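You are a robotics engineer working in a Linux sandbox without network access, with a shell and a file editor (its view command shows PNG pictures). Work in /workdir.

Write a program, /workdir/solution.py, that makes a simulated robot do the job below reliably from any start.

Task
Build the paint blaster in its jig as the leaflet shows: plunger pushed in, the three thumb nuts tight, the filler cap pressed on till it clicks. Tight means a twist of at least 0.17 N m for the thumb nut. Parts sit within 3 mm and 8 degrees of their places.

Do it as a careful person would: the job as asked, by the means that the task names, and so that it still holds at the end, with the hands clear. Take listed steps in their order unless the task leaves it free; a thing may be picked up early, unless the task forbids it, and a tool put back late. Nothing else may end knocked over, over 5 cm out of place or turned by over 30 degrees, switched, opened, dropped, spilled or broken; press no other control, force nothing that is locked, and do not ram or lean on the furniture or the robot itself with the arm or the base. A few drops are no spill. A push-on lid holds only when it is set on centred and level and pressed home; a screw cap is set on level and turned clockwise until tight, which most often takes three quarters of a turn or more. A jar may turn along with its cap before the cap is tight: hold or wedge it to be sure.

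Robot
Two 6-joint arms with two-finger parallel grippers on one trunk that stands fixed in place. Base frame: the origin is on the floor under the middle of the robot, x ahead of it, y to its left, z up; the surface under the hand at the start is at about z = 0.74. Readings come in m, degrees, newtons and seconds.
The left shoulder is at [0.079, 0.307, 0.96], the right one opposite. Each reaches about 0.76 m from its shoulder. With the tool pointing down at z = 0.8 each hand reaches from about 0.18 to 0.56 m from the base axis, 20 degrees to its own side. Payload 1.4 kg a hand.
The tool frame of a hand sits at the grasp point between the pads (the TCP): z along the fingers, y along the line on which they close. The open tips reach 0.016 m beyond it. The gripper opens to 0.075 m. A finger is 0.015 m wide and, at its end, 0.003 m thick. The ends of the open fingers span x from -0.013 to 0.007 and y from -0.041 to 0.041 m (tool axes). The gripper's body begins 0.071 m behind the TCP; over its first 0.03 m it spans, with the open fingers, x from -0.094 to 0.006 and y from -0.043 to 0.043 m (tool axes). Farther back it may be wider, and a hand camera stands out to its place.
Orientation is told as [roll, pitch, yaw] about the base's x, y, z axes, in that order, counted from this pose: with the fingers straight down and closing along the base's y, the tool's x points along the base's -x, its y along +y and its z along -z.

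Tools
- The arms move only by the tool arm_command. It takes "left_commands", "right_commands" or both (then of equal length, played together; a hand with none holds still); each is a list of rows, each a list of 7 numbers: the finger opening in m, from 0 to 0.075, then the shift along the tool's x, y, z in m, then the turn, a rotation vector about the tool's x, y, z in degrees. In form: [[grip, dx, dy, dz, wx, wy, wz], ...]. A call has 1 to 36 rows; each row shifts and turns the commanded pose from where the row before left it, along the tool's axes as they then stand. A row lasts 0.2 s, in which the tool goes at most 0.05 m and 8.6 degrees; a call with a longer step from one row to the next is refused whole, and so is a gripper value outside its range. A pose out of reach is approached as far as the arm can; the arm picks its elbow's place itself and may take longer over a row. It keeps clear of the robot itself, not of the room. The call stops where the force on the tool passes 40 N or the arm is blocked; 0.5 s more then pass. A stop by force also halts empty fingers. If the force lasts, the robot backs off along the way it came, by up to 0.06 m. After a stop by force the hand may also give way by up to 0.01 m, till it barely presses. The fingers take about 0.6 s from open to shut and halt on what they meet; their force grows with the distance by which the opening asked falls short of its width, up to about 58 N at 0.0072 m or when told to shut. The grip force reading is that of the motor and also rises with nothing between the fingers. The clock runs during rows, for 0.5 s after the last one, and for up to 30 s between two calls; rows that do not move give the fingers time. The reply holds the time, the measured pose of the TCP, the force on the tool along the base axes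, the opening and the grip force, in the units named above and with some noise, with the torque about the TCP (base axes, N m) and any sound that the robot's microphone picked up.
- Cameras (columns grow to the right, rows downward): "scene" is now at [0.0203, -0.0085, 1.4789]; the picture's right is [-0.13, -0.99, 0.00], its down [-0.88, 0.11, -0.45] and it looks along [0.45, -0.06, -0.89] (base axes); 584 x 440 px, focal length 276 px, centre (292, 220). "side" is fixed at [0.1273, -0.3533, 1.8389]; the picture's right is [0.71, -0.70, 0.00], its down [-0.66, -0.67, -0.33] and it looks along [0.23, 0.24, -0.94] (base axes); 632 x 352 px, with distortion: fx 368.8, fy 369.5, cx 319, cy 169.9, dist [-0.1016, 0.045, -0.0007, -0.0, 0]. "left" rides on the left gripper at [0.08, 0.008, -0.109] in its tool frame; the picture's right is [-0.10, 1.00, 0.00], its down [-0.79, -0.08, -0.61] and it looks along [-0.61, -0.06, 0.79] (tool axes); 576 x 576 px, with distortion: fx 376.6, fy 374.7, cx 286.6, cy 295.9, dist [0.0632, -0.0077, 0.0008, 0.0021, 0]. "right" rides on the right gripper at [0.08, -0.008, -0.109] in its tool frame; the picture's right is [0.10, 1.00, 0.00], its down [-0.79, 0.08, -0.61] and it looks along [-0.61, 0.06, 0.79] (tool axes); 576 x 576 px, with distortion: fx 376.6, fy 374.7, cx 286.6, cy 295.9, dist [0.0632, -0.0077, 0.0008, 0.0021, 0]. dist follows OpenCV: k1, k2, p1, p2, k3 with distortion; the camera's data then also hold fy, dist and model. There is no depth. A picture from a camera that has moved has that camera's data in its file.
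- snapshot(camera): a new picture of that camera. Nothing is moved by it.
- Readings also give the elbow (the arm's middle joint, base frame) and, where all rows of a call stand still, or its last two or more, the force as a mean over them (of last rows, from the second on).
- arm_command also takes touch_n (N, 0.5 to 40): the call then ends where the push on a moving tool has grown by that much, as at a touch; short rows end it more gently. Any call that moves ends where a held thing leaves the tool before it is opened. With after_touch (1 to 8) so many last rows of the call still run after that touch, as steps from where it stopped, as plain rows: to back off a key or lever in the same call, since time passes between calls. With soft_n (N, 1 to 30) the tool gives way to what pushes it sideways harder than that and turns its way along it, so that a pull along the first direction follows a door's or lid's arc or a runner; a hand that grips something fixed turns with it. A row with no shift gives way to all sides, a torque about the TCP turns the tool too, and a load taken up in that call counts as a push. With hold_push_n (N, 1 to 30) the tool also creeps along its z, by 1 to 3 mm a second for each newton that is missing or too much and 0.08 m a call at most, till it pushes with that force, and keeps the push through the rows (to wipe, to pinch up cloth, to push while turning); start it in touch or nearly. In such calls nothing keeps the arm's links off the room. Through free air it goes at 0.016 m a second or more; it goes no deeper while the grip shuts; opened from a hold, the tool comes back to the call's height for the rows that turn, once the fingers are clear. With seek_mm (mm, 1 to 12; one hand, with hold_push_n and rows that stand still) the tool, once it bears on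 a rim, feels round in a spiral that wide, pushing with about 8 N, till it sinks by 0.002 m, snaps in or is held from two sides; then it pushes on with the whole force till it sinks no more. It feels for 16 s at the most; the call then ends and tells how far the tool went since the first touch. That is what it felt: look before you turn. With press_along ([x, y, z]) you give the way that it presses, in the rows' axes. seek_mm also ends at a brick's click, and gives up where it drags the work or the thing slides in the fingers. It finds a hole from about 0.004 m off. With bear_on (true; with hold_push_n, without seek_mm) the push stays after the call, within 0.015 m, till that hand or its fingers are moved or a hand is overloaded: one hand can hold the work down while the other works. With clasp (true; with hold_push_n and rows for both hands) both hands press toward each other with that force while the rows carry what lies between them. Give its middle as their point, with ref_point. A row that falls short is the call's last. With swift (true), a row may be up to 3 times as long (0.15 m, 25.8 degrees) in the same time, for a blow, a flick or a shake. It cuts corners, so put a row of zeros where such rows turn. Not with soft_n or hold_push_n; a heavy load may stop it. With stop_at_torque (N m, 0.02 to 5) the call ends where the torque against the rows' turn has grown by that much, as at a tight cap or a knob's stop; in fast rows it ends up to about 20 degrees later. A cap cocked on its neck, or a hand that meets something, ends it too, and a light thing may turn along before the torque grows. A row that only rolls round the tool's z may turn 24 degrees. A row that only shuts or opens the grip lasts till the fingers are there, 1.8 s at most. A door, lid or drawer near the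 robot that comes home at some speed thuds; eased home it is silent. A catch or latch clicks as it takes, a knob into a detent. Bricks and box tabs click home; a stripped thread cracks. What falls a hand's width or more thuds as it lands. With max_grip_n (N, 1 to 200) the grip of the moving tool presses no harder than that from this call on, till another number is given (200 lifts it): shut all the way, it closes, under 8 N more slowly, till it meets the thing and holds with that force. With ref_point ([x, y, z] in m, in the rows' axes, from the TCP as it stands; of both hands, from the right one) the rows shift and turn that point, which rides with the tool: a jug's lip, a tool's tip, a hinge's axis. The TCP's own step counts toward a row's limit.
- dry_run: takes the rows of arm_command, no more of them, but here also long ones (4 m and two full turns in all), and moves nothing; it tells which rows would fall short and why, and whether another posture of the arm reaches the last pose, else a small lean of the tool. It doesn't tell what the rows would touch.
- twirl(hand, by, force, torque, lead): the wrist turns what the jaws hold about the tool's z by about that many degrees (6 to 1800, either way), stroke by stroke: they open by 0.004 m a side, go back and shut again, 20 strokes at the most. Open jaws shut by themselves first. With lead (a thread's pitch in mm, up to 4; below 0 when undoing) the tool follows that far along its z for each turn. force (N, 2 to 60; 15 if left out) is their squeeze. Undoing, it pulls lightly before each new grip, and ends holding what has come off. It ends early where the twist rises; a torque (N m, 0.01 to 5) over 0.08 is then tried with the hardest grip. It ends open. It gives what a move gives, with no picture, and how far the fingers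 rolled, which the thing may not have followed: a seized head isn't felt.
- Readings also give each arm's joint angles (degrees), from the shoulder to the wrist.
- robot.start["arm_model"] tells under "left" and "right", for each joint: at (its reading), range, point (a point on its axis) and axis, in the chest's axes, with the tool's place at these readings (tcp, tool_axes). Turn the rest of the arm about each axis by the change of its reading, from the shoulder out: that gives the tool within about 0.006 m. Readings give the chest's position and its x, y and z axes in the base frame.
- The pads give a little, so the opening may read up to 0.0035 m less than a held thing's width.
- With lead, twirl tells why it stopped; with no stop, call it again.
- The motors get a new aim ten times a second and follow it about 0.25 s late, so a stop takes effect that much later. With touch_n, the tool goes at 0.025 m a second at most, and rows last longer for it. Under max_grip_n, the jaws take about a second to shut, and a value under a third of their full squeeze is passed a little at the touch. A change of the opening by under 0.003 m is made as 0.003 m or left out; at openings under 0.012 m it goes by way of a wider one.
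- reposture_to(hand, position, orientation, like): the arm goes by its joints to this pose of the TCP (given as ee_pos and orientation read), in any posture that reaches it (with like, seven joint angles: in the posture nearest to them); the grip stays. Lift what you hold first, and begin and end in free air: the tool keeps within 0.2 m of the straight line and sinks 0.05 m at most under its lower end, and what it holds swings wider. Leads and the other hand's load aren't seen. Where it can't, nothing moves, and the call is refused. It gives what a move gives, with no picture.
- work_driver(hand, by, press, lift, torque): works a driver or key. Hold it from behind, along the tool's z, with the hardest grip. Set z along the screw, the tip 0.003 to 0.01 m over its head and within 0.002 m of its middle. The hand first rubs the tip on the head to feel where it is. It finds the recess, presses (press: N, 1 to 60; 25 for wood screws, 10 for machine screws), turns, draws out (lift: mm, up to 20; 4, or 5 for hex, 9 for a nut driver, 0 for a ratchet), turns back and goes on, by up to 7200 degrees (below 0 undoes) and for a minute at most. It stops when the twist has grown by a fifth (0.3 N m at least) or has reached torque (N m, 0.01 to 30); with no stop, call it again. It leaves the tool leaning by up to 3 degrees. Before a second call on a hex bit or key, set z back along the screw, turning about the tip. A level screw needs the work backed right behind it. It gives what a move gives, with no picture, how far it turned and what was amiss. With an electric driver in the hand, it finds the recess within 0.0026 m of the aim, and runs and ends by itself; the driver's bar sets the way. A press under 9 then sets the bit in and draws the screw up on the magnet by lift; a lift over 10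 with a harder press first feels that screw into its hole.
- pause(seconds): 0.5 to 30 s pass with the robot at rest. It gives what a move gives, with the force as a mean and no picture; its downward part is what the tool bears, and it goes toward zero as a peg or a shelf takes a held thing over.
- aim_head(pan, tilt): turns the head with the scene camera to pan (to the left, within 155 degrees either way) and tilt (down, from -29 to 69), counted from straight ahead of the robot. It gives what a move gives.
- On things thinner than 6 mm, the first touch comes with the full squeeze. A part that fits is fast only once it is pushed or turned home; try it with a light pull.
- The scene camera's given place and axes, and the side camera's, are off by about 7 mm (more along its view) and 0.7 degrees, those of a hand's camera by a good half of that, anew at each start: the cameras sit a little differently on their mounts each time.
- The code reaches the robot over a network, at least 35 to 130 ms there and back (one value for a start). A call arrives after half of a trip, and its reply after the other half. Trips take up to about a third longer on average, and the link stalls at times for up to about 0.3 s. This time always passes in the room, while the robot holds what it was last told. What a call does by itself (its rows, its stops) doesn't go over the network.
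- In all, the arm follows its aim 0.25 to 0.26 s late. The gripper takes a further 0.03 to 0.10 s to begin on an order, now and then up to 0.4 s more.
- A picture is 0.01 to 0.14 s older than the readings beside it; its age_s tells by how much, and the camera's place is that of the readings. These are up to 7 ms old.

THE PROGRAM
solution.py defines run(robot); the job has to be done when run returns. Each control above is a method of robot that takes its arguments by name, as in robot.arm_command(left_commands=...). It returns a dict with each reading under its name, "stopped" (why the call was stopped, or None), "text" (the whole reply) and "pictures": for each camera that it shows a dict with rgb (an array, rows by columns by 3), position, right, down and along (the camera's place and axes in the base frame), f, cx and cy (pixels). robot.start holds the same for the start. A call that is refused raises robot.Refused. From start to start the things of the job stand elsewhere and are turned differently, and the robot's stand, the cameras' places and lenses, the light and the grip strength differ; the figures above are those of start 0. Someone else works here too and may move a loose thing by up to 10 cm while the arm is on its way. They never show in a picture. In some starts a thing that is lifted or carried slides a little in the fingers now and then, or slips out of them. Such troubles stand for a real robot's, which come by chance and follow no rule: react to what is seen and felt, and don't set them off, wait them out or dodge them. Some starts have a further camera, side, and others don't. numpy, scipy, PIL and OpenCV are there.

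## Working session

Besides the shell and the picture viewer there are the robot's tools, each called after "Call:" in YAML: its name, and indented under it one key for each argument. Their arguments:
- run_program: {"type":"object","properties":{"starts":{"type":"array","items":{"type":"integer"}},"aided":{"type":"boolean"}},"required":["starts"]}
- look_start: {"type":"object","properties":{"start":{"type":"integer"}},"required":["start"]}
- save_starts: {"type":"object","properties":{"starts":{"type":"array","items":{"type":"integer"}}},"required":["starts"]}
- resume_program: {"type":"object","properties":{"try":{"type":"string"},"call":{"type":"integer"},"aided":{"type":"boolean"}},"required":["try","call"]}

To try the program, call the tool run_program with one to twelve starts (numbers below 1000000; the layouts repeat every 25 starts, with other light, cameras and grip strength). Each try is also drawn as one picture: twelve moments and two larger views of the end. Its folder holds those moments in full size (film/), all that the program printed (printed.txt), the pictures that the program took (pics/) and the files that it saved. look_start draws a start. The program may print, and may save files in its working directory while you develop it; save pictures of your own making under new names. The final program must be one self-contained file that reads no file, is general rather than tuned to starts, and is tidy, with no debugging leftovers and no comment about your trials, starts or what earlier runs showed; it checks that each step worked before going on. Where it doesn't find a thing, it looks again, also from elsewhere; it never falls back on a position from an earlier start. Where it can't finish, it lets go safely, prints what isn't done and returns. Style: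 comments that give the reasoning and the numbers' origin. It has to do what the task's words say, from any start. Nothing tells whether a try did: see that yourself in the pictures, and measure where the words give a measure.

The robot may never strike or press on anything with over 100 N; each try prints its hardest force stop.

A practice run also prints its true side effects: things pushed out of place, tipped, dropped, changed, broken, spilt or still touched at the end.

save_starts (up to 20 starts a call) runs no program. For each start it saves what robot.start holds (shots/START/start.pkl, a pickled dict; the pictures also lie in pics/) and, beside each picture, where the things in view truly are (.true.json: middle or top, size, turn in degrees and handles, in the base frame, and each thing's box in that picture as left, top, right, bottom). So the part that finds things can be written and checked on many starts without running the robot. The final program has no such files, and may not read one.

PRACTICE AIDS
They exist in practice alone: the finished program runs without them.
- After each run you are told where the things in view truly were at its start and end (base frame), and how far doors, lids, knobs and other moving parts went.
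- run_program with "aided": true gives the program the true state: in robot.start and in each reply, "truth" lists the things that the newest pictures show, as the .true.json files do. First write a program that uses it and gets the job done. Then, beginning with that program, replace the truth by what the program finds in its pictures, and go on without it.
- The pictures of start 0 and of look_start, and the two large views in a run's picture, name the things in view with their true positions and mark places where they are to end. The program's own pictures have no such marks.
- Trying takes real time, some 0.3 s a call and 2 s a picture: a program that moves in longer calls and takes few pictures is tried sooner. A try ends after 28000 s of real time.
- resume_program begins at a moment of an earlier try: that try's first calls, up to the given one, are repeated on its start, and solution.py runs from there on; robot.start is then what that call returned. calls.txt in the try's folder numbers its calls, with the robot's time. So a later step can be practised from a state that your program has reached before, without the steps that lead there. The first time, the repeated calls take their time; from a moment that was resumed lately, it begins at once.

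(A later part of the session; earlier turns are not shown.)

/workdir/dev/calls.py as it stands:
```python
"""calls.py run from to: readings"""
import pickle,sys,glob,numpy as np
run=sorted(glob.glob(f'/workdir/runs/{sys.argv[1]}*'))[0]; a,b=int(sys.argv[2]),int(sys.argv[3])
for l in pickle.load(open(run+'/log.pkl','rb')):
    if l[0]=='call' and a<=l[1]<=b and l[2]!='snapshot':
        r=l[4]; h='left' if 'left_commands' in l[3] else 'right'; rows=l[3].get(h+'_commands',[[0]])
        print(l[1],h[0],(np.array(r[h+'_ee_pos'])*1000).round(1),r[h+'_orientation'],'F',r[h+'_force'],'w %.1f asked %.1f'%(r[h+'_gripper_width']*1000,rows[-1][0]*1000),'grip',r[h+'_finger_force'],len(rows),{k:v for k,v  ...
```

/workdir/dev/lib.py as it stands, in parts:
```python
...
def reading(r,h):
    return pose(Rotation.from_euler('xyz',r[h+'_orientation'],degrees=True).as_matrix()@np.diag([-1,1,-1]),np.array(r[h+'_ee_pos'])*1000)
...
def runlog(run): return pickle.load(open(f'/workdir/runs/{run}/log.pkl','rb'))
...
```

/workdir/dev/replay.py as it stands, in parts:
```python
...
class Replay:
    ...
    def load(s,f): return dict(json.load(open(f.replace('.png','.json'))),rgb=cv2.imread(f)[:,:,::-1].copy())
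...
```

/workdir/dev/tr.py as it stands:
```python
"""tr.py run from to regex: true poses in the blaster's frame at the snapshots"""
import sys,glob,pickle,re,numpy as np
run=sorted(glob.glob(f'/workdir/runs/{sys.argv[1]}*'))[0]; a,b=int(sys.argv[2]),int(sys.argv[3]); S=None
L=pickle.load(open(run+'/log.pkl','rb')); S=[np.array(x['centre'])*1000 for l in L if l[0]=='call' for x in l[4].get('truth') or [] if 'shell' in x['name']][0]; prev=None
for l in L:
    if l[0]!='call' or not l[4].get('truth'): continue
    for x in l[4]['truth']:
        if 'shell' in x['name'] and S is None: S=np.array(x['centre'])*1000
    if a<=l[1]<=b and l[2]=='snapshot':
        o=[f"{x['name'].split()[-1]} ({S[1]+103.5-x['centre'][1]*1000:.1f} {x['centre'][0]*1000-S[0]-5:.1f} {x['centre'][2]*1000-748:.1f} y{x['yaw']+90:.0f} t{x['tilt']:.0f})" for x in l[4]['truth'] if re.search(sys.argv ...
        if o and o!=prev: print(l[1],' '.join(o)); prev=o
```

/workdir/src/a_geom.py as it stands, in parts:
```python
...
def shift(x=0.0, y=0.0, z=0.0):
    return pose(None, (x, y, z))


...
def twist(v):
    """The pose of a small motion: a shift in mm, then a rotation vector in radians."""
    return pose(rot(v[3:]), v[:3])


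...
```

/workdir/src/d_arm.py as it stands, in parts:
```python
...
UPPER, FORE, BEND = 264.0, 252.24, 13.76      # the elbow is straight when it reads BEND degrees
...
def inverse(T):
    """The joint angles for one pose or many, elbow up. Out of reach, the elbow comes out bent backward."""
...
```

View /workdir/runs/029_start169/film.png

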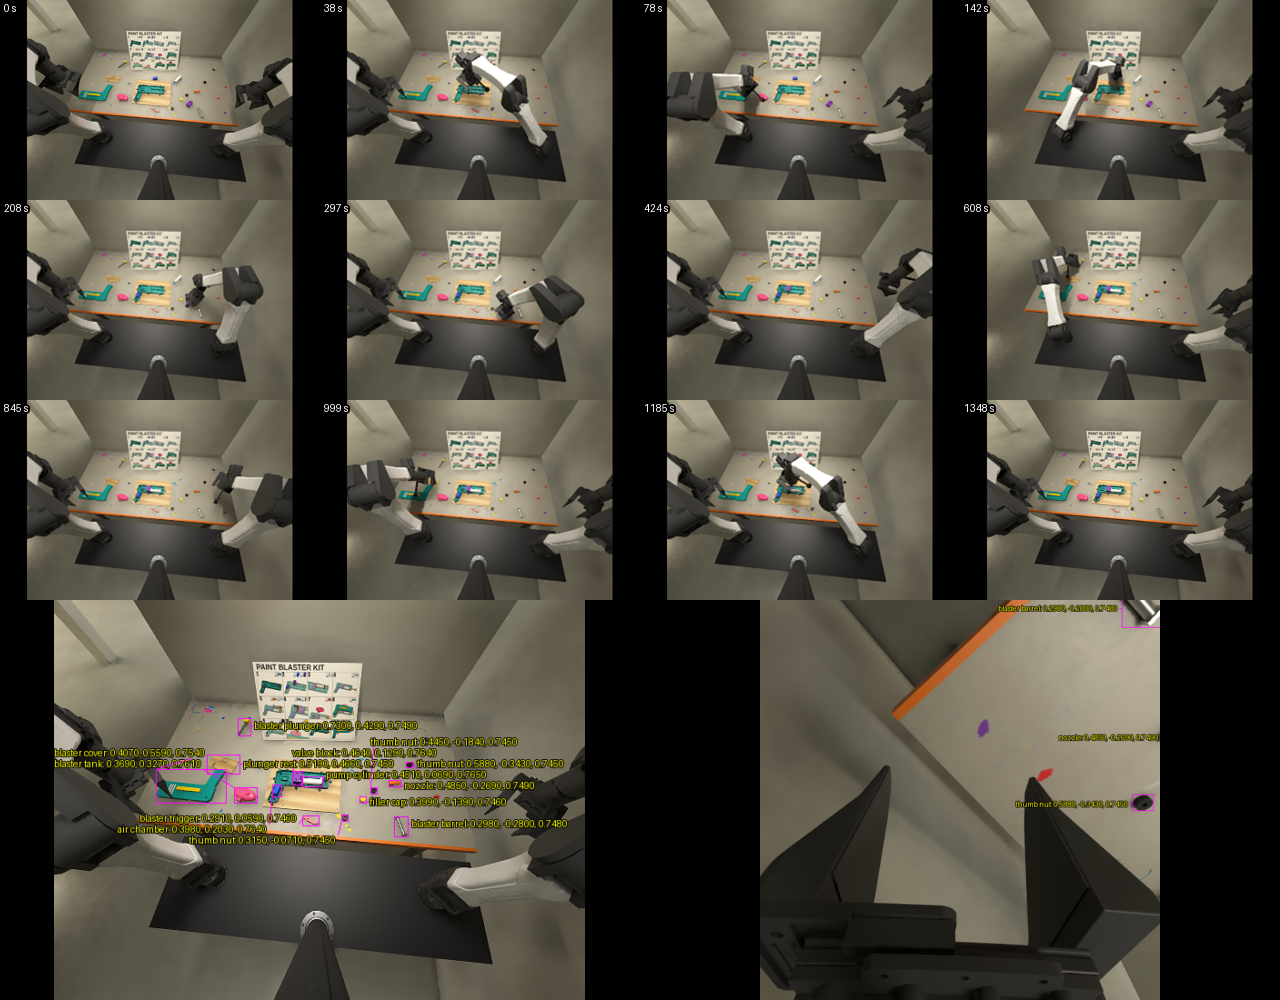

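```bash
cd /workdir/dev; python calls.py 029_start169 249 308 | cut -c1-200; python tr.py 029_start169 240 330 'plunger' | cut -c1-150
```

```text
250 r [ 249.4 -469.9  978.7] [0.6, -2.9, -43.2] F [2.9, -2.7, 2.1] w 29.1 asked 28.1 grip 0.1 25   
251 l [690.2 434.1 796.1] [-9.2, -44.2, 11.1] F [-5.6, -1.4, 1.0] w 36.9 asked 36.6 grip 0.0 19   
253 l [704.6 427.7 778.1] [-8.8, -45.6, 13.5] F [0.0, -0.3, 0.2] w 36.9 asked 36.6 grip 0.1 5   
255 l [708.5 432.4 740.9] [-9.4, -44.8, 10.6] F [-8.0, -2.2, 2.4] w 36.9 asked 36.6 grip 0.1 14   
256 l [707.  433.2 745.7] [-9.6, -44.3, 10.9] F [5.0, 2.2, -1.7] w 36.9 asked 36.6 grip 0.1 5   
257 l [712.3 434.2 751.1] [-9.2, -45.6, 10.5] F [0.3, 0.6, 1.1] w 0.0 asked 0.0 grip 28.2 2 {'max_grip_n': 20}  
258 l [618.4 382.5 744.5] [-5.1, -45.1, 32.9] F [-0.1, 0.0, 0.4] w 0.0 asked 0.0 grip 28.2 17   
259 l [616.  382.1 743.3] [-4.8, -44.5, 32.6] F [-0.7, -0.6, 0.5] w 37.0 asked 36.6 grip 0.1 2   
260 l [615.5 382.5 783.7] [-4.6, -44.4, 32.6] F [2.0, 0.3, -0.3] w 37.0 asked 36.6 grip 0.1 6   
261 l [520.  353.2 897.5] [-2.2, -25.1, 10.9] F [-1.7, 0.4, -0.5] w 75.0 asked 75.0 grip 0.1 11   
263 l [600.5 320.7 857.3] [1.5, -26.4, 49.8] F [-1.1, 0.5, -0.1] w 75.0 asked 75.0 grip 0.0 11   
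265 l [690.4 434.1 795.1] [-8.5, -46.5, -6.8] F [1.2, 0.4, 0.1] w 19.2 asked 18.6 grip 0.1 16   
267 l [696.2 437.1 764.5] [-8.7, -46.0, -6.8] F [4.6, 2.4, -0.5] w 19.2 asked 18.6 grip 0.1 5   
269 l [696.6 436.8 764.8] [-8.9, -45.8, -6.7] F [5.0, 2.5, -0.9] w 19.2 asked 18.6 grip 0.1 4   
270 l [693.9 435.3 755.6] [-9.7, -44.5, -6.1] F [6.4, 2.1, -0.9] w 30.1 asked 30.2 grip 0.1 2   
271 l [679.1 430.  768.2] [-12.2, -40.1, -4.5] F [3.6, 1.1, -0.5] w 30.1 asked 30.2 grip 0.1 6   
272 l [711.3 439.1 836.9] [-7.2, -51.4, 11.7] F [-10.0, -2.8, -0.2] w 30.1 asked 28.6 grip 0.0 14   stopped in row 14 (left hand): the arm was blocked; the comm
273 l [561.4 385.  835.2] [-3.5, -35.9, 14.8] F [-3.4, -1.3, -0.6] w 74.5 asked 75.0 grip 0.1 9   stopped in row 9 (left hand): the arm was blocked; the comma
274 l [586.  442.7 872.6] [-6.1, -43.1, -3.1] F [-0.1, -0.1, -0.3] w 74.5 asked 75.0 grip 0.0 8   
276 l [662.6 376.9 830.4] [-0.5, -40.9, 32.9] F [0.8, -0.8, -0.5] w 74.5 asked 75.0 grip 0.1 11   
278 l [703.4 437.5 810.1] [-7.0, -48.2, -7.8] F [6.9, 2.0, -0.8] w 19.1 asked 18.6 grip 0.1 13   
280 l [703.9 437.  812.7] [-7.5, -47.6, -7.5] F [5.7, 2.1, -0.1] w 19.1 asked 18.6 grip 0.1 4   
281 l [707.1 438.2 816.8] [-6.9, -48.6, -8.0] F [-1.7, -0.4, -0.1] w 30.1 asked 30.1 grip 0.0 2   
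282 l [690.1 430.4 814.9] [-10.4, -43.4, -5.5] F [-4.2, -0.2, 1.1] w 30.1 asked 30.1 grip 0.1 7   
283 l [693.2 438.  803.8] [-7.3, -46.8, 12.1] F [-2.3, -0.5, 3.1] w 30.1 asked 28.6 grip 0.6 11   stopped in row 10 (left hand): the force on the tool passed 
284 l [674.2 431.8 782.3] [-7.5, -42.6, 12.2] F [-7.2, -1.8, 1.3] w 30.1 asked 28.6 grip 0.0 4   
285 l [674.3 432.3 776.9] [-7.5, -42.3, 12.2] F [-4.9, -1.8, 0.4] w 41.1 asked 41.1 grip 0.0 2   
286 l [658.  426.7 796.1] [-7.6, -38.3, 12.2] F [-0.7, 0.6, -0.1] w 41.1 asked 41.1 grip 0.1 6   
287 l [575.5 388.  849.9] [-3.7, -38.3, 15.3] F [1.1, 1.4, 0.9] w 75.0 asked 75.0 grip 0.1 10   
289 l [657.4 375.6 821.4] [-0.2, -39.6, 33.1] F [-2.4, -0.5, -1.2] w 75.0 asked 75.0 grip 0.1 8   
291 l [690.5 437.9 790.8] [-7.4, -45.7, -7.3] F [7.6, 3.0, -2.6] w 20.1 asked 18.6 grip 0.1 13   
293 l [692.  438.6 790.8] [-7.0, -45.8, -7.7] F [1.1, -0.2, -0.1] w 20.1 asked 18.6 grip 0.0 4   
294 l [692.2 438.8 790.7] [-6.9, -45.7, -7.8] F [0.8, -0.4, 0.2] w 31.0 asked 31.1 grip 0.0 2   
295 l [685.7 436.5 812.2] [-8.5, -42.6, -6.8] F [-1.4, -0.4, -0.6] w 31.0 asked 31.1 grip 0.1 6   
296 l [710.1 441.3 819.1] [-6.7, -49.2, 11.6] F [-6.9, -1.5, 0.4] w 28.1 asked 28.6 grip 0.1 11   
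298 l [567.4 389.4 843.1] [-3.0, -38.2, 14.9] F [-3.7, -0.7, -2.2] w 74.5 asked 75.0 grip 0.1 9   stopped in row 9 (left hand): the arm was blocked; the comma
299 l [592.7 448.6 882.3] [-4.2, -45.2, -3.9] F [-3.9, -1.9, -0.2] w 74.5 asked 75.0 grip 0.1 8   
301 l [674.3 379.1 845.4] [-2.2, -43.3, 34.2] F [2.1, 0.3, 0.0] w 74.5 asked 75.0 grip 0.0 11   
303 l [704.  437.  805.4] [-7.2, -47.1, 12.2] F [9.0, 1.7, -1.6] w 27.8 asked 28.6 grip 0.0 11   
305 l [705.4 437.4 778.8] [-7.2, -46.9, 12.2] F [9.1, 2.3, -1.1] w 27.8 asked 28.6 grip 0.1 5   
307 l [709.1 436.  750.9] [-7.3, -46.9, 11.8] F [-1.0, -0.5, -0.8] w 27.8 asked 28.6 grip 0.0 14   
308 l [720.2 438.3 765.3] [-7.1, -48.6, 11.6] F [6.5, 1.7, -0.9] w 27.8 asked 28.6 grip 0.0 4   
241 plunger (-198.5 289.0 1.0 y52 t4)
252 plunger (-198.5 289.0 1.0 y52 t4) rest (-244.5 120.0 -3.0 y0 t0)
262 plunger (-208.5 300.0 1.0 y75 t4) rest (-244.5 120.0 -3.0 y0 t0)
275 plunger (-208.5 300.0 1.0 y75 t4) rest (-245.5 89.0 -3.0 y-13 t0)
320 plunger (-208.5 300.0 1.0 y75 t4)
324 plunger (-208.5 300.0 1.0 y75 t4) rest (-245.5 89.0 -3.0 y-13 t0)
326 plunger (-208.5 300.0 1.0 y75 t4)
329 plunger (-208.5 300.0 1.0 y75 t4) rest (-245.5 89.0 -3.0 y-13 t0)
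```

```bash
cd /workdir/dev; for r in ../runs/02[7-9]*; do r=$(basename $r); [ -f ../runs/$r/log.pkl ] && echo $r $(./P $r 0 2000 'touched' | awk '{printf "%.0f ", $3}'); done
```

```text
027_start118 1 -1 0 0 -1 2 -1 -0 1 0 -0 2 1 1 -0 -0 -1
027_start119 0 -0 5 -0 -2 0 -2 -4 -3 -0 1 -1 1 7 -2 1 -1 1 1 3 -1 -0 6
027_start120 -1 5 -0 3 -1 -2 -2 -2 -2 1 1 -0 2 0 1 -1 0 3 1 5 -1 -2 3 6
027_start121 4 -1 -1 -1 -1 0 -1 -1 -1 -2 -1 -2 -0 5 1 1 -0 0 -2 -1
027_start122 2 3 -1 3 -0 2 1 2 1 1 -1 -0 -0 4 -1 -1 2 2 0 3 3 -0 2 -1 3 -1
027_start123 -0 -1
027_start129 0 0 -0 1 -0 1 2 -0 -0 0 -0 1 -0 -0 0 1 1 3 -0 1 -0
027_start136 -1 -2 -2 -1 0 -2 -1 -3 -0 -1 1 4 -2 -1 -2
028_start130 0 -0 -1 -0 -0 0 -0 -0 1 2 1 5 0 0 -0
028_start131 1 -1 -0 -1 -0 -1 -1 0 -1 1 2 2 -0 0 -1
028_start132 -1 -2 -2 -1 -1 -1 -1 -0 -0 -1 0 0 0 1 -1 -0 -1 -0
028_start133 -0 0 1 0 -0 1 2 -0 -1 -1 1 0 -1 1 2 -0 -1 -2
028_start134 1 0 2 2 2 0 1 0 1 0 -0 -0 -0 1 -0 1 -0 -0
028_start135 0 -0 -0 -0 -2 -1 -0 -0 0 5 -3 -1 -1
028_start137 -2 3 -1 1 0 0 -1 -1 0 -2 -2 2 0 -1 1 -1 0 4 3 -1 2 3 1 -2 0
028_start138 0 -0 -0 -0 -1
029_start139 2 1 0 0 0 -0 0 1 -0 2 -1 -0 -0 0 -0 -0 -0 -1 0 2 -2
029_start140 -2 -1 -1 -0 -1 -0 -1 -0 -0 -1 -2 -0 1 2 0 0 0 1 -1 0
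029_start141 -1 2 0 -0 -1 0 0 1 -1 1 2 0 -1 -1 -1
029_start142 3 2 -1 0 1 0 -0 -1 -2 -0 1 -0 0 2 0 -0 -1 1 0
029_start143 0 0 1 -0 -1 0 1 2 -1
029_start160 2 -1 -1 -0 0 -2 0 0 -0 -1 -0 3 1 0 0 2
029_start163 1 0 -0 -1 0 -1 -1 -1 -0 1 1 4 -1 -0 2 2
029_start169 1 -1 0 6 -2 -2 -4
```

```bash
cd /workdir/dev; ./R <<'E'
from lib import *
L=runlog('029_start169')
for l in L:
    if 250<=l[1]<=308:
        if l[0]=='call' and l[2]=='arm_command' and 'left_commands' in l[3]:
            q=l[4]['left_joint angles']; print(l[1],'read',q, 'ik',inverse(shift(-60,-300,-960)@reading(l[4],'left')).round(1), (l[4]['stopped'] or '')[:50])
        if l[0]=='note' and l[2]=='move': print('     want',l[6].round(1),'lag',l[8][:,0].round(1),l[8][:,1].round(1))
for l in L:
    if l[2]=='state': print(l[1],l[4]['arms'][0]['errors'][:15].round(1),l[4]['arms'][1]['errors'][:9].round(1))
E
```

```text
     want [-42.2   2.7 101.9  72.7   0.6  -0.7] lag [ 0.2  0.1 -0.4  0.3  0.1 -0.2] [0.2 0.3 0.4 0.4 0.2 0.1]
251 read [-14.9, 68.7, 0.0, 48.3, 19.3, 78.2, -2.8] ik [ 14.9  68.7  48.4  19.2 -11.8  -2.8] 
     want [ 14.8  68.1  49.6  18.3 -11.9  -2.6] lag [-0.  -0.2 -0.1  0.1  0.1 -0.1] [0.2 0.3 0.5 0.5 0.3 0.3]
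253 read [-13.4, 73.0, 0.0, 44.7, 16.7, 81.2, 0.0] ik [13.4 72.9 44.9 16.6 -8.7  0.1] 
     want [13.4 73.7 45.  16.9 -8.7  0.3] lag [-0.  -0.6  0.6 -0.5  0.1 -0.1] [0.2 0.2 0.6 0.6 0.3 0.3]
255 read [-14.4, 81.7, 0.0, 35.2, 18.8, 78.0, -2.7] ik [ 14.4  81.7  35.1  18.9 -12.   -2.7] 
     want [ 14.4  80.7  37.7  17.7 -12.   -2.7] lag [-0.1 -0.4  0.7 -0.4  0.1  0. ] [0.2 0.3 0.5 0.6 0.3 0.3]
256 read [-14.5, 81.1, 0.0, 35.0, 20.1, 78.0, -2.6] ik [ 14.5  81.2  34.8  20.2 -12.1  -2.6] 
     want [ 14.4  80.7  36.3  19.5 -12.   -2.7] lag [-0.1 -0.4  0.7 -0.4  0.1  0. ] [0.2 0.3 0.5 0.6 0.3 0.3]
257 read [-14.4, 81.4, 0.0, 33.8, 19.7, 77.9, -2.8] ik [ 14.4  81.4  33.8  19.7 -12.   -2.8] 
258 read [-5.8, 55.4, 0.0, 88.9, -7.8, 104.0, 19.4] ik [ 5.7 55.4 88.8 -7.7 14.1 19.4] 
     want [ 5.3 55.5 88.7 -6.8 13.7 19.8] lag [-0.1 -0.4  0.7 -0.4  0.1  0. ] [0.2 0.3 0.5 0.6 0.3 0.3]
259 read [-5.8, 55.4, 0.0, 88.9, -7.2, 104.0, 19.4] ik [ 5.8 55.3 88.9 -7.1 13.9 19.4] 
260 read [-5.8, 49.8, 0.0, 88.5, -1.1, 104.1, 19.4] ik [ 5.8 49.8 88.6 -1.1 14.1 19.4] 
     want [ 5.8 49.2 88.6 -0.7 13.9 19.4] lag [-0.1 -0.4  0.7 -0.4  0.1  0. ] [0.2 0.3 0.5 0.6 0.3 0.3]
261 read [-7.2, 30.6, 0.0, 85.4, 38.9, 89.4, 3.4] ik [ 7.1 30.5 85.5 38.7 -0.6  3.4] 
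     want [ 6.9 30.6 85.2 38.9 -0.7  3.9] lag [-0.1 -0.6  0.7 -0.2  0.1  0. ] [0.2 0.5 0.5 0.7 0.3 0.3]
263 read [0.9, 60.0, 0.0, 42.7, 61.0, 111.1, 48.0] ik [-0.9 60.  42.6 61.1 21.1 48. ] 
     want [-0.8 60.3 42.8 60.9 20.8 47.7] lag [-0.2 -0.6  0.6 -0.1  0.1  0.4] [0.2 0.4 0.5 0.7 0.4 0.2]
265 read [-17.3, 73.3, 0.0, 39.6, 26.0, 64.6, -18.1] ik [ 17.2  73.3  39.6  25.9 -25.3 -18.1] 
     want [ 17.4  73.   40.   25.8 -25.2 -18.6] lag [-0.2 -0.4  0.8 -0.3 -0.2  0.2] [0.2 0.5 0.5 0.7 0.3 0.1]
267 read [-17.3, 80.9, 0.0, 30.9, 27.8, 64.6, -18.4] ik [ 17.3  80.8  31.   27.6 -25.4 -18.3] 
     want [ 17.3  79.2  33.9  25.8 -25.1 -18.5] lag [-0.2 -0.7  1.1 -0.4 -0.2  0.2] [0.2 0.5 0.5 0.7 0.3 0.1]
269 read [-17.3, 81.6, 0.0, 29.3, 28.8, 64.6, -18.3] ik [ 17.3  81.6  29.2  28.9 -25.4 -18.3] 
     want [ 17.3  81.2  29.9  28.2 -25.4 -18.3] lag [-0.2 -1.1  1.5 -0.8  0.1  0. ] [0.2 0.4 0.4 0.8 0.3 0.1]
270 read [-17.3, 84.0, 0.0, 25.9, 31.2, 64.6, -18.3] ik [ 17.3  84.1  25.7  31.4 -25.4 -18.2] 
271 read [-17.2, 84.8, 0.0, 19.4, 41.7, 64.6, -18.3] ik [ 17.2  85.2  18.5  42.1 -25.4 -18.3] 
     want [ 17.3  81.5  20.7  38.9 -25.4 -18.2] lag [-0.2 -1.1  1.5 -0.8  0.1  0. ] [0.2 0.4 0.4 0.8 0.3 0.1]
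272 read [-14.3, 65.4, 0.0, 49.5, 13.9, 80.8, -1.6] ik [14.2 65.4 49.6 13.8 -9.2 -1.6] stopped in row 14 (left hand): the arm was blocked
273 read [-10.2, 36.9, 0.0, 94.2, 12.8, 89.2, 3.7] ik [10.2 36.9 94.2 12.9 -0.8  3.7] stopped in row 9 (left hand): the arm was blocked;
274 read [-20.3, 40.2, 0.0, 82.1, 19.0, 68.5, -18.2] ik [ 20.3  40.2  82.2  18.9 -21.5 -18.1] 
     want [ 20.5  41.4  82.4  19.7 -21.3 -18.5] lag [-0.2 -1.4  1.8 -1.1  0.1  0. ] [0.2 0.6 0.3 0.6 0.3 0.1]
276 read [-3.9, 59.5, 0.0, 55.6, 27.5, 108.0, 22.7] ik [ 3.9 59.5 55.7 27.4 18.  22.6] 
     want [ 3.8 59.5 56.7 27.1 18.  23.3] lag [ 0.  -0.6  2.1 -0.4  0.3 -0.3] [0.2 0.7 0.3 0.6 0.3 0.2]
278 read [-17.1, 76.6, 0.0, 30.4, 29.9, 65.0, -18.1] ik [ 17.1  76.4  30.9  29.6 -25.  -18. ] 
     want [ 17.2  74.4  37.1  27.2 -24.9 -18.3] lag [-0.1 -0.7  2.7 -0.6  0.2  0.1] [0.2 0.7 0.3 0.6 0.3 0.3]
280 read [-17.1, 78.5, 0.0, 25.6, 33.5, 65.0, -18.0] ik [ 17.1  78.7  25.3  33.6 -25.  -18. ] 
     want [ 17.1  76.7  30.5  30.2 -25.1 -18.1] lag [-0.1 -1.3  3.2 -1.2  0.2  0.1] [0.2 0.6 0.4 0.7 0.3 0.3]
281 read [-17.1, 78.1, 0.0, 26.0, 32.3, 64.9, -18.0] ik [ 17.1  78.4  25.4  32.6 -25.1 -18.1] 
282 read [-16.9, 81.2, 0.0, 17.6, 43.3, 64.9, -17.8] ik [ 16.9  82.7  14.5  44.9 -25.1 -17.8] 
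283 read [-14.5, 66.2, 0.0, 52.8, 14.4, 81.0, -1.7] ik [14.5 66.2 53.  14.3 -9.  -1.7] stopped in row 10 (left hand): the force on the to
284 read [-14.4, 65.6, 0.0, 56.8, 15.3, 81.1, -1.6] ik [14.4 65.7 56.8 15.2 -9.  -1.6] 
     want [14.5 66.2 52.9 14.3 -9.  -1.7] lag [-0.1 -1.3  3.2 -1.2  0.2  0.1] [0.2 0.6 0.4 0.7 0.3 0.3]
285 read [-14.4, 66.5, 0.0, 56.1, 15.3, 81.0, -1.6] ik [14.4 66.5 56.1 15.3 -9.  -1.7] 
286 read [-14.3, 63.1, 0.0, 56.5, 22.4, 81.1, -1.6] ik [14.3 63.1 56.3 22.5 -8.9 -1.6] 
     want [14.4 62.5 53.6 21.9 -9.  -1.7] lag [-0.1 -1.3  3.2 -1.2  0.2  0.1] [0.2 0.6 0.4 0.7 0.3 0.3]
287 read [-10.2, 37.0, 0.0, 91.5, 13.0, 89.5, 4.0] ik [10.2 37.  91.5 13.1 -0.5  4. ] 
     want [10.4 37.1 90.7 12.  -0.4  3.7] lag [-0.1 -2.   2.5 -1.8  0.2  0.1] [0.2 0.7 0.4 0.7 0.3 0.3]
289 read [-3.9, 59.9, 0.0, 56.3, 27.9, 108.0, 23.3] ik [ 3.9 59.9 56.5 27.7 17.9 23.3] 
     want [ 3.9 59.5 56.7 27.1 18.  23.3] lag [ 0.1 -1.9  1.9 -2.3  0.4 -0.1] [0.2 0.7 0.3 0.8 0.3 0.3]
291 read [-17.3, 74.9, 0.0, 36.8, 27.8, 65.6, -18.6] ik [ 17.3  74.8  37.1  27.6 -24.4 -18.6] 
     want [ 17.3  74.2  37.5  26.9 -24.9 -18.3] lag [ 0.1 -2.2  2.1 -2.7  0.4 -0.1] [0.2 0.6 0.2 0.7 0.3 0.3]
293 read [-17.3, 75.4, 0.0, 35.9, 28.1, 65.8, -18.9] ik [ 17.3  75.4  35.9  28.1 -24.3 -18.8] 
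     want [ 17.3  75.3  36.   28.3 -24.4 -18.6] lag [ 0.1 -2.6  2.5 -3.2  0.4 -0.1] [0.2 0.5 0.3 0.8 0.3 0.3]
294 read [-17.3, 75.6, 0.0, 35.5, 28.3, 65.8, -18.9] ik [ 17.3  75.7  35.2  28.6 -24.2 -18.9] 
295 read [-17.2, 79.3, 0.0, 21.5, 42.1, 66.0, -19.1] ik [ 17.2  79.2  21.6  42.  -24.  -19.1] 
     want [ 17.3  73.9  28.5  37.  -24.2 -18.9] lag [ 0.1 -2.6  2.5 -3.2  0.4 -0.1] [0.2 0.5 0.3 0.8 0.3 0.3]
296 read [-14.3, 68.7, 0.0, 45.8, 16.6, 81.2, -1.8] ik [14.3 68.7 45.8 16.5 -8.8 -1.8] 
     want [14.2 70.9 45.  19.1 -8.8 -1.5] lag [ 0.1 -3.   2.9 -3.6  0.4 -0.1] [0.2 0.7 0.2 0.6 0.3 0.3]
298 read [-10.4, 36.2, 0.0, 94.5, 11.1, 89.8, 3.6] ik [10.4 36.2 94.5 11.  -0.2  3.6] stopped in row 9 (left hand): the arm was blocked;
299 read [-20.4, 39.6, 0.0, 82.0, 17.3, 69.0, -18.1] ik [ 20.4  39.6  82.   17.2 -21.  -18.1] 
     want [ 20.5  41.9  81.6  20.  -21.3 -18.5] lag [ 0.1 -2.5  2.5 -3.1  0.4 -0.1] [0.2 0.8 0.1 0.5 0.3 0.3]
301 read [-4.0, 59.6, 0.0, 53.3, 27.0, 108.2, 22.7] ik [ 4.  59.6 53.4 26.9 18.1 22.6] 
     want [ 3.8 60.1 55.5 27.7 17.9 23.2] lag [ 0.1 -1.8  2.2 -2.4  0.2 -0.4] [0.2 0.8 0.1 0.6 0.3 0.3]
303 read [-14.1, 69.3, 0.0, 46.5, 17.3, 81.4, -1.3] ik [14.1 69.4 46.4 17.3 -8.6 -1.3] 
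     want [14.1 69.1 48.5 17.3 -8.6 -1.3] lag [-0.1 -1.4  2.8 -1.8  0.1 -0. ] [0.3 0.8 0.1 0.6 0.3 0.4]
305 read [-14.1, 72.7, 0.0, 45.9, 14.8, 81.4, -1.3] ik [14.1 72.7 45.9 14.7 -8.6 -1.3] 
     want [14.2 72.4 48.5 14.  -8.6 -1.3] lag [-0.1 -1.6  3.3 -1.9  0.1 -0. ] [0.3 0.8 0.2 0.6 0.3 0.4]
307 read [-14.0, 77.3, 0.0, 42.8, 13.2, 81.1, -1.5] ik [14.  77.3 43.  13.  -8.9 -1.5] 
     want [14.1 76.7 46.8 11.5 -8.8 -1.5] lag [-0.  -1.7  3.6 -2.2  0.1 -0. ] [0.3 0.8 0.3 0.7 0.3 0.4]
308 read [-13.9, 78.6, 0.0, 37.8, 15.2, 81.2, -1.5] ik [13.9 78.7 37.7 15.2 -8.8 -1.5] 
     want [14.  77.3 42.9 13.1 -8.9 -1.5] lag [-0.  -1.7  3.6 -2.2  0.1 -0. ] [0.3 0.8 0.3 0.7 0.3 0.4]
49 [ -1.7   0.4   0.5  -6.    1.1  -2.9 -21.6   3.6   7.4  -2.4   0.9   2.3  -0.    0.    0. ] [-1.8  1.4 -0.4  1.6 -0.1 -0.2 -9.5  3.5  5.5]
70 [ -1.7   0.7  -0.2  -5.4   1.4  -2.9 -22.6   3.    6.2  -2.1   0.9   2.2  -0.    0.    0. ] [-1.8  1.4 -0.4  1.6 -0.1 -0.2 -9.5  3.5  5.5]
163 [ -1.8   0.8  -0.   -5.6   1.5  -2.7 -22.2   3.7   6.8  -2.2   0.9   2.2  -0.    0.    0. ] [-1.6  0.7 -0.5  2.1 -0.2 -0.4 -7.3  4.4  1.5]
249 [ -1.7   0.5   0.   -5.2   1.4  -2.7 -21.7   2.6   5.1  -2.1   0.6   2.5  -0.    0.    0. ] [-2.   1.  -1.2  2.7 -0.3  0.  -9.6  5.8  0.5]
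```

```bash
cd /workdir/dev; ./R <<'E'
from lib import *
def rad(q):
    e=np.radians(q[2]-BEND); return np.sqrt(UPPER**2+FORE**2+2*UPPER*FORE*np.cos(e))
for run in sorted(glob.glob('/workdir/runs/02[89]*')):
    run=run.split('/')[-1]
    try: L=pickle.load(open(f'/workdir/runs/{run}/log.pkl','rb'))
    except: continue
    for name in ('left','right'):
        D=[]
        for l in L:
            if l[2]=='move' and l[3]==name and l[9]:
                aim=l[6]+l[8][:,0]; got=l[7]
                D.append((aim[2],got[2]-aim[2],rad(got)-rad(aim),got[1]-aim[1]+(got[2]-aim[2])*0.49,l[5][2]))
        D=np.array(D); o=''
        for a,b in ((0,42),(42,50),(50,60),(60,75),(75,100),(100,170)):
            m=(D[:,0]>a)&(D[:,0]<=b)
            o+=f' | {m.sum():2d} {D[m,1].mean():5.1f}±{D[m,1].std():3.1f}' if m.any() else ' |             '
        print(run[-3:],name[0],o)
E
```

```text
130 l  |  1   1.7±0.0 |  9   0.6±0.4 |  7   0.3±0.2 | 15   0.3±0.5 |  6   0.5±0.6 | 22   0.4±0.3
130 r  |  2   0.5±0.1 |  8   0.4±0.7 | 17   0.4±0.6 | 22   0.6±0.4 | 39   0.2±0.3 | 24   0.1±0.3
131 l  |  3   0.5±0.4 |  3   0.0±0.8 | 12  -0.3±0.4 | 20  -0.1±0.4 |  9   0.2±0.3 | 12  -0.2±0.3
131 r  |              |  4  -0.1±0.1 | 23   0.1±0.3 | 36   0.3±0.4 | 26   0.5±0.3 | 30   0.3±0.4
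132 l  |  3   0.5±0.3 | 10  -0.3±0.8 |  7  -0.2±0.3 |  3   0.3±0.1 | 15   0.2±0.3 | 20   0.0±0.2
132 r  |              | 11   0.2±0.7 | 20   0.0±0.4 | 46  -0.2±0.5 | 15   0.3±0.3 | 42  -0.0±0.2
133 l  |  3   0.2±0.9 |  5   0.3±0.4 | 24   0.2±0.5 | 21   0.2±0.3 | 15   0.2±0.3 | 16   0.1±0.2
133 r  |  5   0.8±0.9 | 12   0.2±0.6 | 55   0.5±1.2 | 12   0.4±1.0 | 30   0.2±0.3 | 26   0.4±0.3
134 l  |              |  2   0.1±0.5 | 13   0.1±0.4 | 12   0.0±0.4 |  8  -0.1±0.5 | 20   0.1±0.3
134 r  |  1  -0.1±0.0 |  1  -0.4±0.0 | 18   0.1±0.7 | 16  -0.1±0.6 | 67  -0.2±0.4 | 61  -0.0±0.3
135 l  |  2   1.6±3.0 |  5   0.3±0.5 | 14   0.4±0.5 | 12   0.4±0.5 | 13   0.1±0.4 | 24   0.2±0.4
135 r  |  3  -1.3±0.8 |  5  -0.3±0.6 | 10  -0.6±0.6 | 26  -0.1±0.6 | 29  -0.2±0.4 | 53  -0.3±0.3
137 l  |  4  -0.7±0.9 | 25  -0.4±0.6 | 55  -0.2±0.7 | 19   0.0±0.6 | 28  -0.1±0.3 | 19  -0.2±0.6
137 r  | 17  -0.7±0.8 | 17   0.1±0.8 | 29  -0.1±0.7 |  9   0.0±0.4 | 20  -0.2±0.4 | 35  -0.1±0.3
138 l  |              |              |  4  -0.1±0.4 |  6   0.1±0.2 | 12   0.0±0.2 |  7   0.1±0.2
138 r  |              |  1   0.0±0.0 | 14  -0.1±0.4 | 14  -0.0±0.2 |  7  -0.0±0.1 | 10   0.0±0.3
139 l  |  2   0.2±0.6 | 14  -0.2±0.7 | 23  -0.1±0.6 | 17   0.0±0.6 | 18  -0.0±0.2 | 25   0.2±0.4
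139 r  |  7  -0.4±0.7 | 13  -0.2±1.1 | 35   0.1±0.7 | 34   0.1±0.5 |  6   0.3±0.4 | 28  -0.0±0.5
140 l  |              |  3  -0.0±0.9 |  7   0.3±0.5 | 15  -0.1±0.5 | 13  -0.3±0.3 | 52  -0.1±0.3
140 r  |              |  3   1.4±0.8 | 24   1.0±0.5 | 44   0.7±0.5 | 26   0.7±0.6 | 61   0.3±0.5
141 l  |  3   1.1±0.2 |  7   1.3±1.0 |  9   0.9±0.4 | 13   0.7±0.2 |  5   0.9±1.0 | 20   0.4±0.3
141 r  |  1   0.8±0.0 | 32   0.7±0.5 | 31   0.7±0.5 |  7   0.5±0.4 | 19   0.4±0.2 | 39   0.3±0.2
142 l  | 13   0.3±0.8 | 12   0.4±0.7 | 30   0.4±0.6 | 40   0.2±0.5 | 12   0.4±0.3 | 37   0.4±0.6
142 r  |  9   1.4±0.5 | 14   0.8±0.7 | 31   0.4±0.8 | 27   0.1±0.4 | 19   0.4±0.4 | 39  -0.0±0.5
143 l  |  5  -0.7±1.1 | 48  -0.9±0.9 | 26  -1.6±0.7 | 22  -1.0±0.6 | 20  -0.5±0.4 | 97  -0.3±0.4
143 r  |  2   1.1±0.1 | 20   1.0±0.6 | 28   0.8±0.7 | 30   0.8±0.5 | 33   0.6±0.3 | 101   0.5±0.3
160 l  |  2  -1.6±0.9 |  3  -1.0±0.1 | 10  -1.0±0.5 |  9  -0.5±0.5 | 41  -0.5±0.4 | 49  -0.0±0.3
160 r  |  4  -2.1±0.5 | 15  -1.0±0.9 | 12  -0.8±0.6 | 33  -0.7±0.5 | 18  -0.3±0.4 | 80  -0.2±0.3
163 l  |  2  -1.1±1.0 |  4  -1.3±1.1 | 10  -0.6±0.8 | 29  -0.5±0.4 | 22  -0.1±0.4 | 50  -0.0±0.3
163 r  |              |  7   0.8±0.8 | 27   0.5±0.6 | 21   0.4±0.6 | 11  -0.0±0.4 | 58   0.2±0.4
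169 l  |  7  -5.4±3.0 |  9  -1.3±1.9 | 26  -1.3±2.1 | 21  -1.5±1.4 | 26  -1.1±0.8 | 71  -0.9±0.7
169 r  | 13   0.0±0.7 | 21   0.4±0.6 | 15  -0.1±0.6 |              |  7  -0.3±0.3 | 83  -0.0±0.3
```

```bash
cd /workdir/dev; cat > lagfit.py <<'E'
from lib import *
def data(run,name):
    L=pickle.load(open(f'/workdir/runs/{run}/log.pkl','rb')); st=L[0][3]; side=1 if name=='left' else -1
    foot=np.array(st['chest position'])*1000+(60,300*side,0)
    aim=reading(st,name); first=aim; D=[]; seg=0; last=None
    for l in L:
        if l[0]=='call' and name+'_commands' in l[3]:
            for r in l[3][name+'_commands']: aim=aim@twist(np.r_[np.array(r[1:4])*1000,np.radians(r[4:])])
            last=reading(l[4],name)
            if l[4]['stopped'] or 'out of reach' in l[4]['text']: aim=last; seg+=1
        if l[2]=='move' and l[3]==name and l[9]:
            D.append((seg,shift(*-foot)@aim,shift(*-foot)@last,l[5],l[1],l[6]-l[7]))
    return D,shift(*-foot)@first,st
def design(A,ways,c):
    q=inverse(A); JE=np.array([(inverse(shift(*c)@twist(e)@shift(*-c)@A)-q)/e.sum() for e in np.diag([.01]*3+[1e-5]*3)]).T*([1]*3+[np.pi/180]*3)
    return JE,np.eye(6),-np.diag(ways)
if __name__=='__main__':
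  for run in sorted(glob.glob('/workdir/runs/02[89]*')):
    run=run.split('/')[-1]
    for name in ('left','right'):
        try: D,first,st=data(run,name)
        except FileNotFoundError: continue
        D=[d for d in D if d[0]==0 and np.all(np.abs(d[3])>.9)]
        if len(D)<20: continue
        y=np.concatenate([inverse(d[2])-inverse(d[1]) for d in D]); M=[design(d[1],d[3],first[:3,3]) for d in D]; o=''
        for use in ((1,2),(0,2),(0,1,2)):
            H=np.vstack([np.hstack([m[k] for k in use]) for m in M]); x=np.linalg.solve(H.T@H+1e-3*np.eye(H.shape[1]),H.T@y)
            o+=f' {(y-H@x).reshape(-1,6).std(0)[1:4]}'
        print(run[-3:],name[0],len(D),o,'now',np.array([d[5] for d in D]).std(0)[1:4],'E',x[:6].round(1),'sag',x[6:12].round(1),st[name+'_orientation'])
E
python lagfit.py
```

```text
130 l 25  [0.24 0.41 0.33] [0.24 0.41 0.32] [0.24 0.37 0.32] now [0.28 0.36 0.24] E [-0.3  0.2  0.4  0.1  0.1  0. ] sag [-0.   0.1  0.3 -0.4 -0.1 -0. ] [-0.7, 0.0, 0.0]
130 r 51  [0.26 0.49 0.26] [0.25 0.43 0.27] [0.24 0.42 0.27] now [0.3  0.53 0.34] E [-0.2  0.1  1.8  0.   0.1  0.2] sag [-0.1  0.1  0.3 -0.2  0.   0.1] [-0.1, -0.2, 0.0]
131 l 29  [0.17 0.36 0.33] [0.17 0.28 0.28] [0.18 0.28 0.28] now [0.22 0.48 0.4 ] E [-0.   0.1  0.1  0.1 -0.  -0.2] sag [ 0.1  0.1 -0.   0.   0.1 -0. ] [-0.3, -0.5, -0.1]
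131 r 52  [0.51 0.38 0.55] [0.51 0.38 0.56] [0.51 0.38 0.55] now [0.26 0.39 0.24] E [-0.  -0.  -0.3  0.1  0.1 -0. ] sag [-0.1 -0.3  0.2 -0.  -0.1 -0. ] [0.4, -0.3, -0.1]
132 l 33  [0.17 0.3  0.29] [0.16 0.28 0.28] [0.16 0.28 0.28] now [0.21 0.34 0.28] E [ 0.3 -0.4  0.4 -0.1 -0.   0.1] sag [ 0.1  0.   0.   0.1  0.1 -0. ] [0.9, 0.5, -0.2]
132 r 43  [0.22 0.41 0.33] [0.22 0.4  0.32] [0.21 0.4  0.32] now [0.26 0.41 0.38] E [-0.4 -0.1 -1.2  0.   0.3 -0.1] sag [ 0.2 -0.1 -0.2  0.2 -0.1  0. ] [0.6, -0.4, 0.0]
133 l 49  [0.21 0.35 0.26] [0.22 0.32 0.25] [0.2  0.31 0.24] now [0.23 0.39 0.29] E [-0.2  0.2  0.4  0.2  0.1 -0.1] sag [ 0.2  0.1  0.3 -0.3 -0.1 -0. ] [0.2, -0.5, 0.1]
133 r 58  [0.4  0.62 0.35] [0.23 0.34 0.24] [0.23 0.34 0.24] now [0.44 0.6  0.34] E [ 0.1  0.1 -1.3 -0.   0.1 -0.4] sag [ 0.2 -0.1  0.   0.  -0.1  0. ] [0.5, -0.2, 0.0]
134 l 32  [0.27 0.39 0.34] [0.28 0.37 0.32] [0.28 0.37 0.31] now [0.25 0.38 0.27] E [-0.2  0.2 -0.8  0.1 -0.1 -0.1] sag [ 0.   0.   0.   0.1 -0.1  0. ] [-0.2, -0.6, -0.1]
134 r 58  [0.26 0.37 0.31] [0.25 0.36 0.3 ] [0.24 0.36 0.29] now [0.29 0.47 0.37] E [ 0.3 -0.5 -1.2 -0.1  0.1 -0.1] sag [ 0.3 -0.1  0.   0.1 -0.   0. ] [-0.5, -0.1, -0.1]
135 l 23  [0.28 0.41 0.27] [0.26 0.4  0.27] [0.24 0.4  0.27] now [0.34 0.43 0.38] E [-1.1  0.4 -0.6  0.1 -0.   0.1] sag [-0.1  0.  -0.1  0.1 -0.1 -0.1] [-0.7, 0.1, 0.0]
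135 r 66  [0.3 0.5 0.3] [0.3  0.45 0.29] [0.29 0.44 0.29] now [0.36 0.58 0.34] E [ 1.  -0.4  1.8 -0.2 -0.1 -0. ] sag [ 0.1  0.2  0.1 -0.1  0.1  0.1] [-0.8, 0.5, 0.1]
137 l 51  [0.28 0.56 0.48] [0.27 0.55 0.48] [0.27 0.51 0.48] now [0.36 0.58 0.45] E [ 0.6 -0.3  2.4  0.2  0.  -0. ] sag [-0.   0.   0.7 -0.5 -0.1 -0.1] [-0.5, 0.0, 0.1]
137 r 60  [0.39 0.7  0.44] [0.36 0.67 0.44] [0.36 0.67 0.43] now [0.43 0.68 0.42] E [-0.6  0.7  1.1 -0.   0.3 -0.1] sag [-0.1 -0.1  0.2 -0.1 -0.1  0.1] [-0.7, 0.4, -0.1]
138 r 22  [0.18 0.21 0.2 ] [0.18 0.19 0.2 ] [0.18 0.18 0.2 ] now [0.21 0.27 0.25] E [-0.2 -0.   0.6  0.1  0.1 -0. ] sag [ 0.1  0.1  0.1 -0.1 -0.  -0. ] [0.3, -0.1, -0.1]
139 l 51  [0.37 0.5  0.36] [0.31 0.48 0.35] [0.31 0.47 0.36] now [0.4  0.57 0.44] E [ 0.4 -0.4 -1.9  0.2  0.   0.1] sag [-0.   0.  -0.   0.1 -0.1  0.1] [-0.6, 0.0, -0.2]
139 r 51  [0.37 0.7  0.51] [0.33 0.61 0.48] [0.33 0.61 0.48] now [0.39 0.63 0.42] E [ 0.4  0.3  0.6 -0.1  0.1 -0.4] sag [ 0.3 -0.   0.   0.1  0.   0. ] [0.5, -0.1, -0.1]
140 l 50  [0.25 0.33 0.26] [0.23 0.31 0.25] [0.23 0.3  0.25] now [0.28 0.29 0.24] E [ 0.2 -0.2 -0.1 -0.1 -0.   0.1] sag [-0.2 -0.  -0.1  0.2  0.  -0. ] [-0.4, 0.0, 0.1]
140 r 77  [0.45 0.62 0.42] [0.41 0.46 0.35] [0.4  0.45 0.35] now [0.4  0.59 0.41] E [ 0.7 -0.6  1.9 -0.  -0.1  0.4] sag [-0.4  0.2  0.3 -0.3 -0.   0.1] [-0.8, 0.6, -0.1]
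141 l 36  [0.21 0.44 0.31] [0.21 0.41 0.28] [0.21 0.39 0.28] now [0.26 0.45 0.34] E [-0.6  0.7  0.6 -0.   0.   0.1] sag [ 0.   0.   0.3 -0.2 -0.  -0.1] [-0.5, 0.1, -0.2]
141 r 63  [0.31 0.43 0.29] [0.29 0.37 0.26] [0.29 0.35 0.25] now [0.24 0.36 0.29] E [-1.  -0.1  0.9 -0.2  0.  -0.1] sag [-0.   0.2  0.1 -0.2  0.   0. ] [0.5, -0.3, 0.0]
142 l 84  [0.31 0.55 0.45] [0.3  0.54 0.44] [0.29 0.53 0.44] now [0.35 0.57 0.41] E [-0.1 -0.1 -0.9  0.1 -0.1  0.2] sag [-0.   0.   0.2 -0.2 -0.  -0. ] [0.5, 0.6, 0.1]
142 r 61  [0.35 0.56 0.3 ] [0.31 0.46 0.26] [0.3  0.45 0.26] now [0.36 0.54 0.35] E [-0.8 -0.6  1.4  0.1  0.1 -0.1] sag [ 0.   0.1  0.1 -0.2  0.   0.1] [0.4, 0.1, 0.3]
143 l 198  [0.59 0.78 0.55] [0.4  0.66 0.51] [0.4  0.65 0.51] now [0.55 0.63 0.4 ] E [ 0.4 -1.3  0.5  0.2  0.1  0.1] sag [ 0.   0.  -0.1  0.1 -0.  -0.1] [-0.7, 0.0, -0.1]
143 r 165  [0.31 0.45 0.33] [0.31 0.42 0.28] [0.31 0.41 0.28] now [0.29 0.44 0.38] E [-0.8  1.2 -0.5 -0.1  0.1  0.3] sag [-0.2 -0.1  0.1  0.2  0.  -0. ] [-0.8, 0.4, 0.0]
160 l 53  [0.35 0.39 0.46] [0.34 0.31 0.43] [0.34 0.3  0.42] now [0.36 0.39 0.43] E [ 1.  -0.4 -1.4 -0.   0.1  0.1] sag [-0.1 -0.  -0.2  0.3  0.  -0. ] [0.0, -0.2, 0.0]
160 r 95  [0.43 0.65 0.43] [0.38 0.46 0.33] [0.38 0.45 0.33] now [0.38 0.58 0.4 ] E [ 0.2  0.1 -0.9  0.1  0.1 -0.3] sag [ 0.2 -0.  -0.   0.1 -0.   0.1] [-0.1, 0.7, 0.0]
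163 l 31  [0.27 0.27 0.36] [0.25 0.26 0.35] [0.26 0.26 0.35] now [0.33 0.36 0.36] E [0.3 0.2 0.7 0.  0.  0.1] sag [-0.1 -0.   0.   0.1 -0.1  0. ] [0.1, 0.0, 0.0]
163 r 61  [0.28 0.47 0.28] [0.28 0.46 0.28] [0.29 0.45 0.28] now [0.28 0.45 0.36] E [-0.3 -0.2  0.1 -0.1 -0.   0. ] sag [-0.1  0.1  0.2 -0.1 -0.   0. ] [0.3, -0.1, -0.1]
169 l 40  [0.43 0.72 0.46] [0.32 0.42 0.3 ] [0.31 0.39 0.29] now [0.42 0.62 0.43] E [ 1.9  1.5 -0.4  0.2 -0.1 -0. ] sag [-0.1 -0.2  0.2  0.1 -0.1  0.1] [1.0, 0.6, 0.6]
169 r 113  [0.34 0.46 0.33] [0.34 0.43 0.32] [0.34 0.43 0.32] now [0.34 0.53 0.4 ] E [ 1.1 -0.5 -0.  -0.1 -0.   0.1] sag [-0.3  0.   0.1 -0.  -0.  -0. ] [-0.8, 0.7, 0.0]
```

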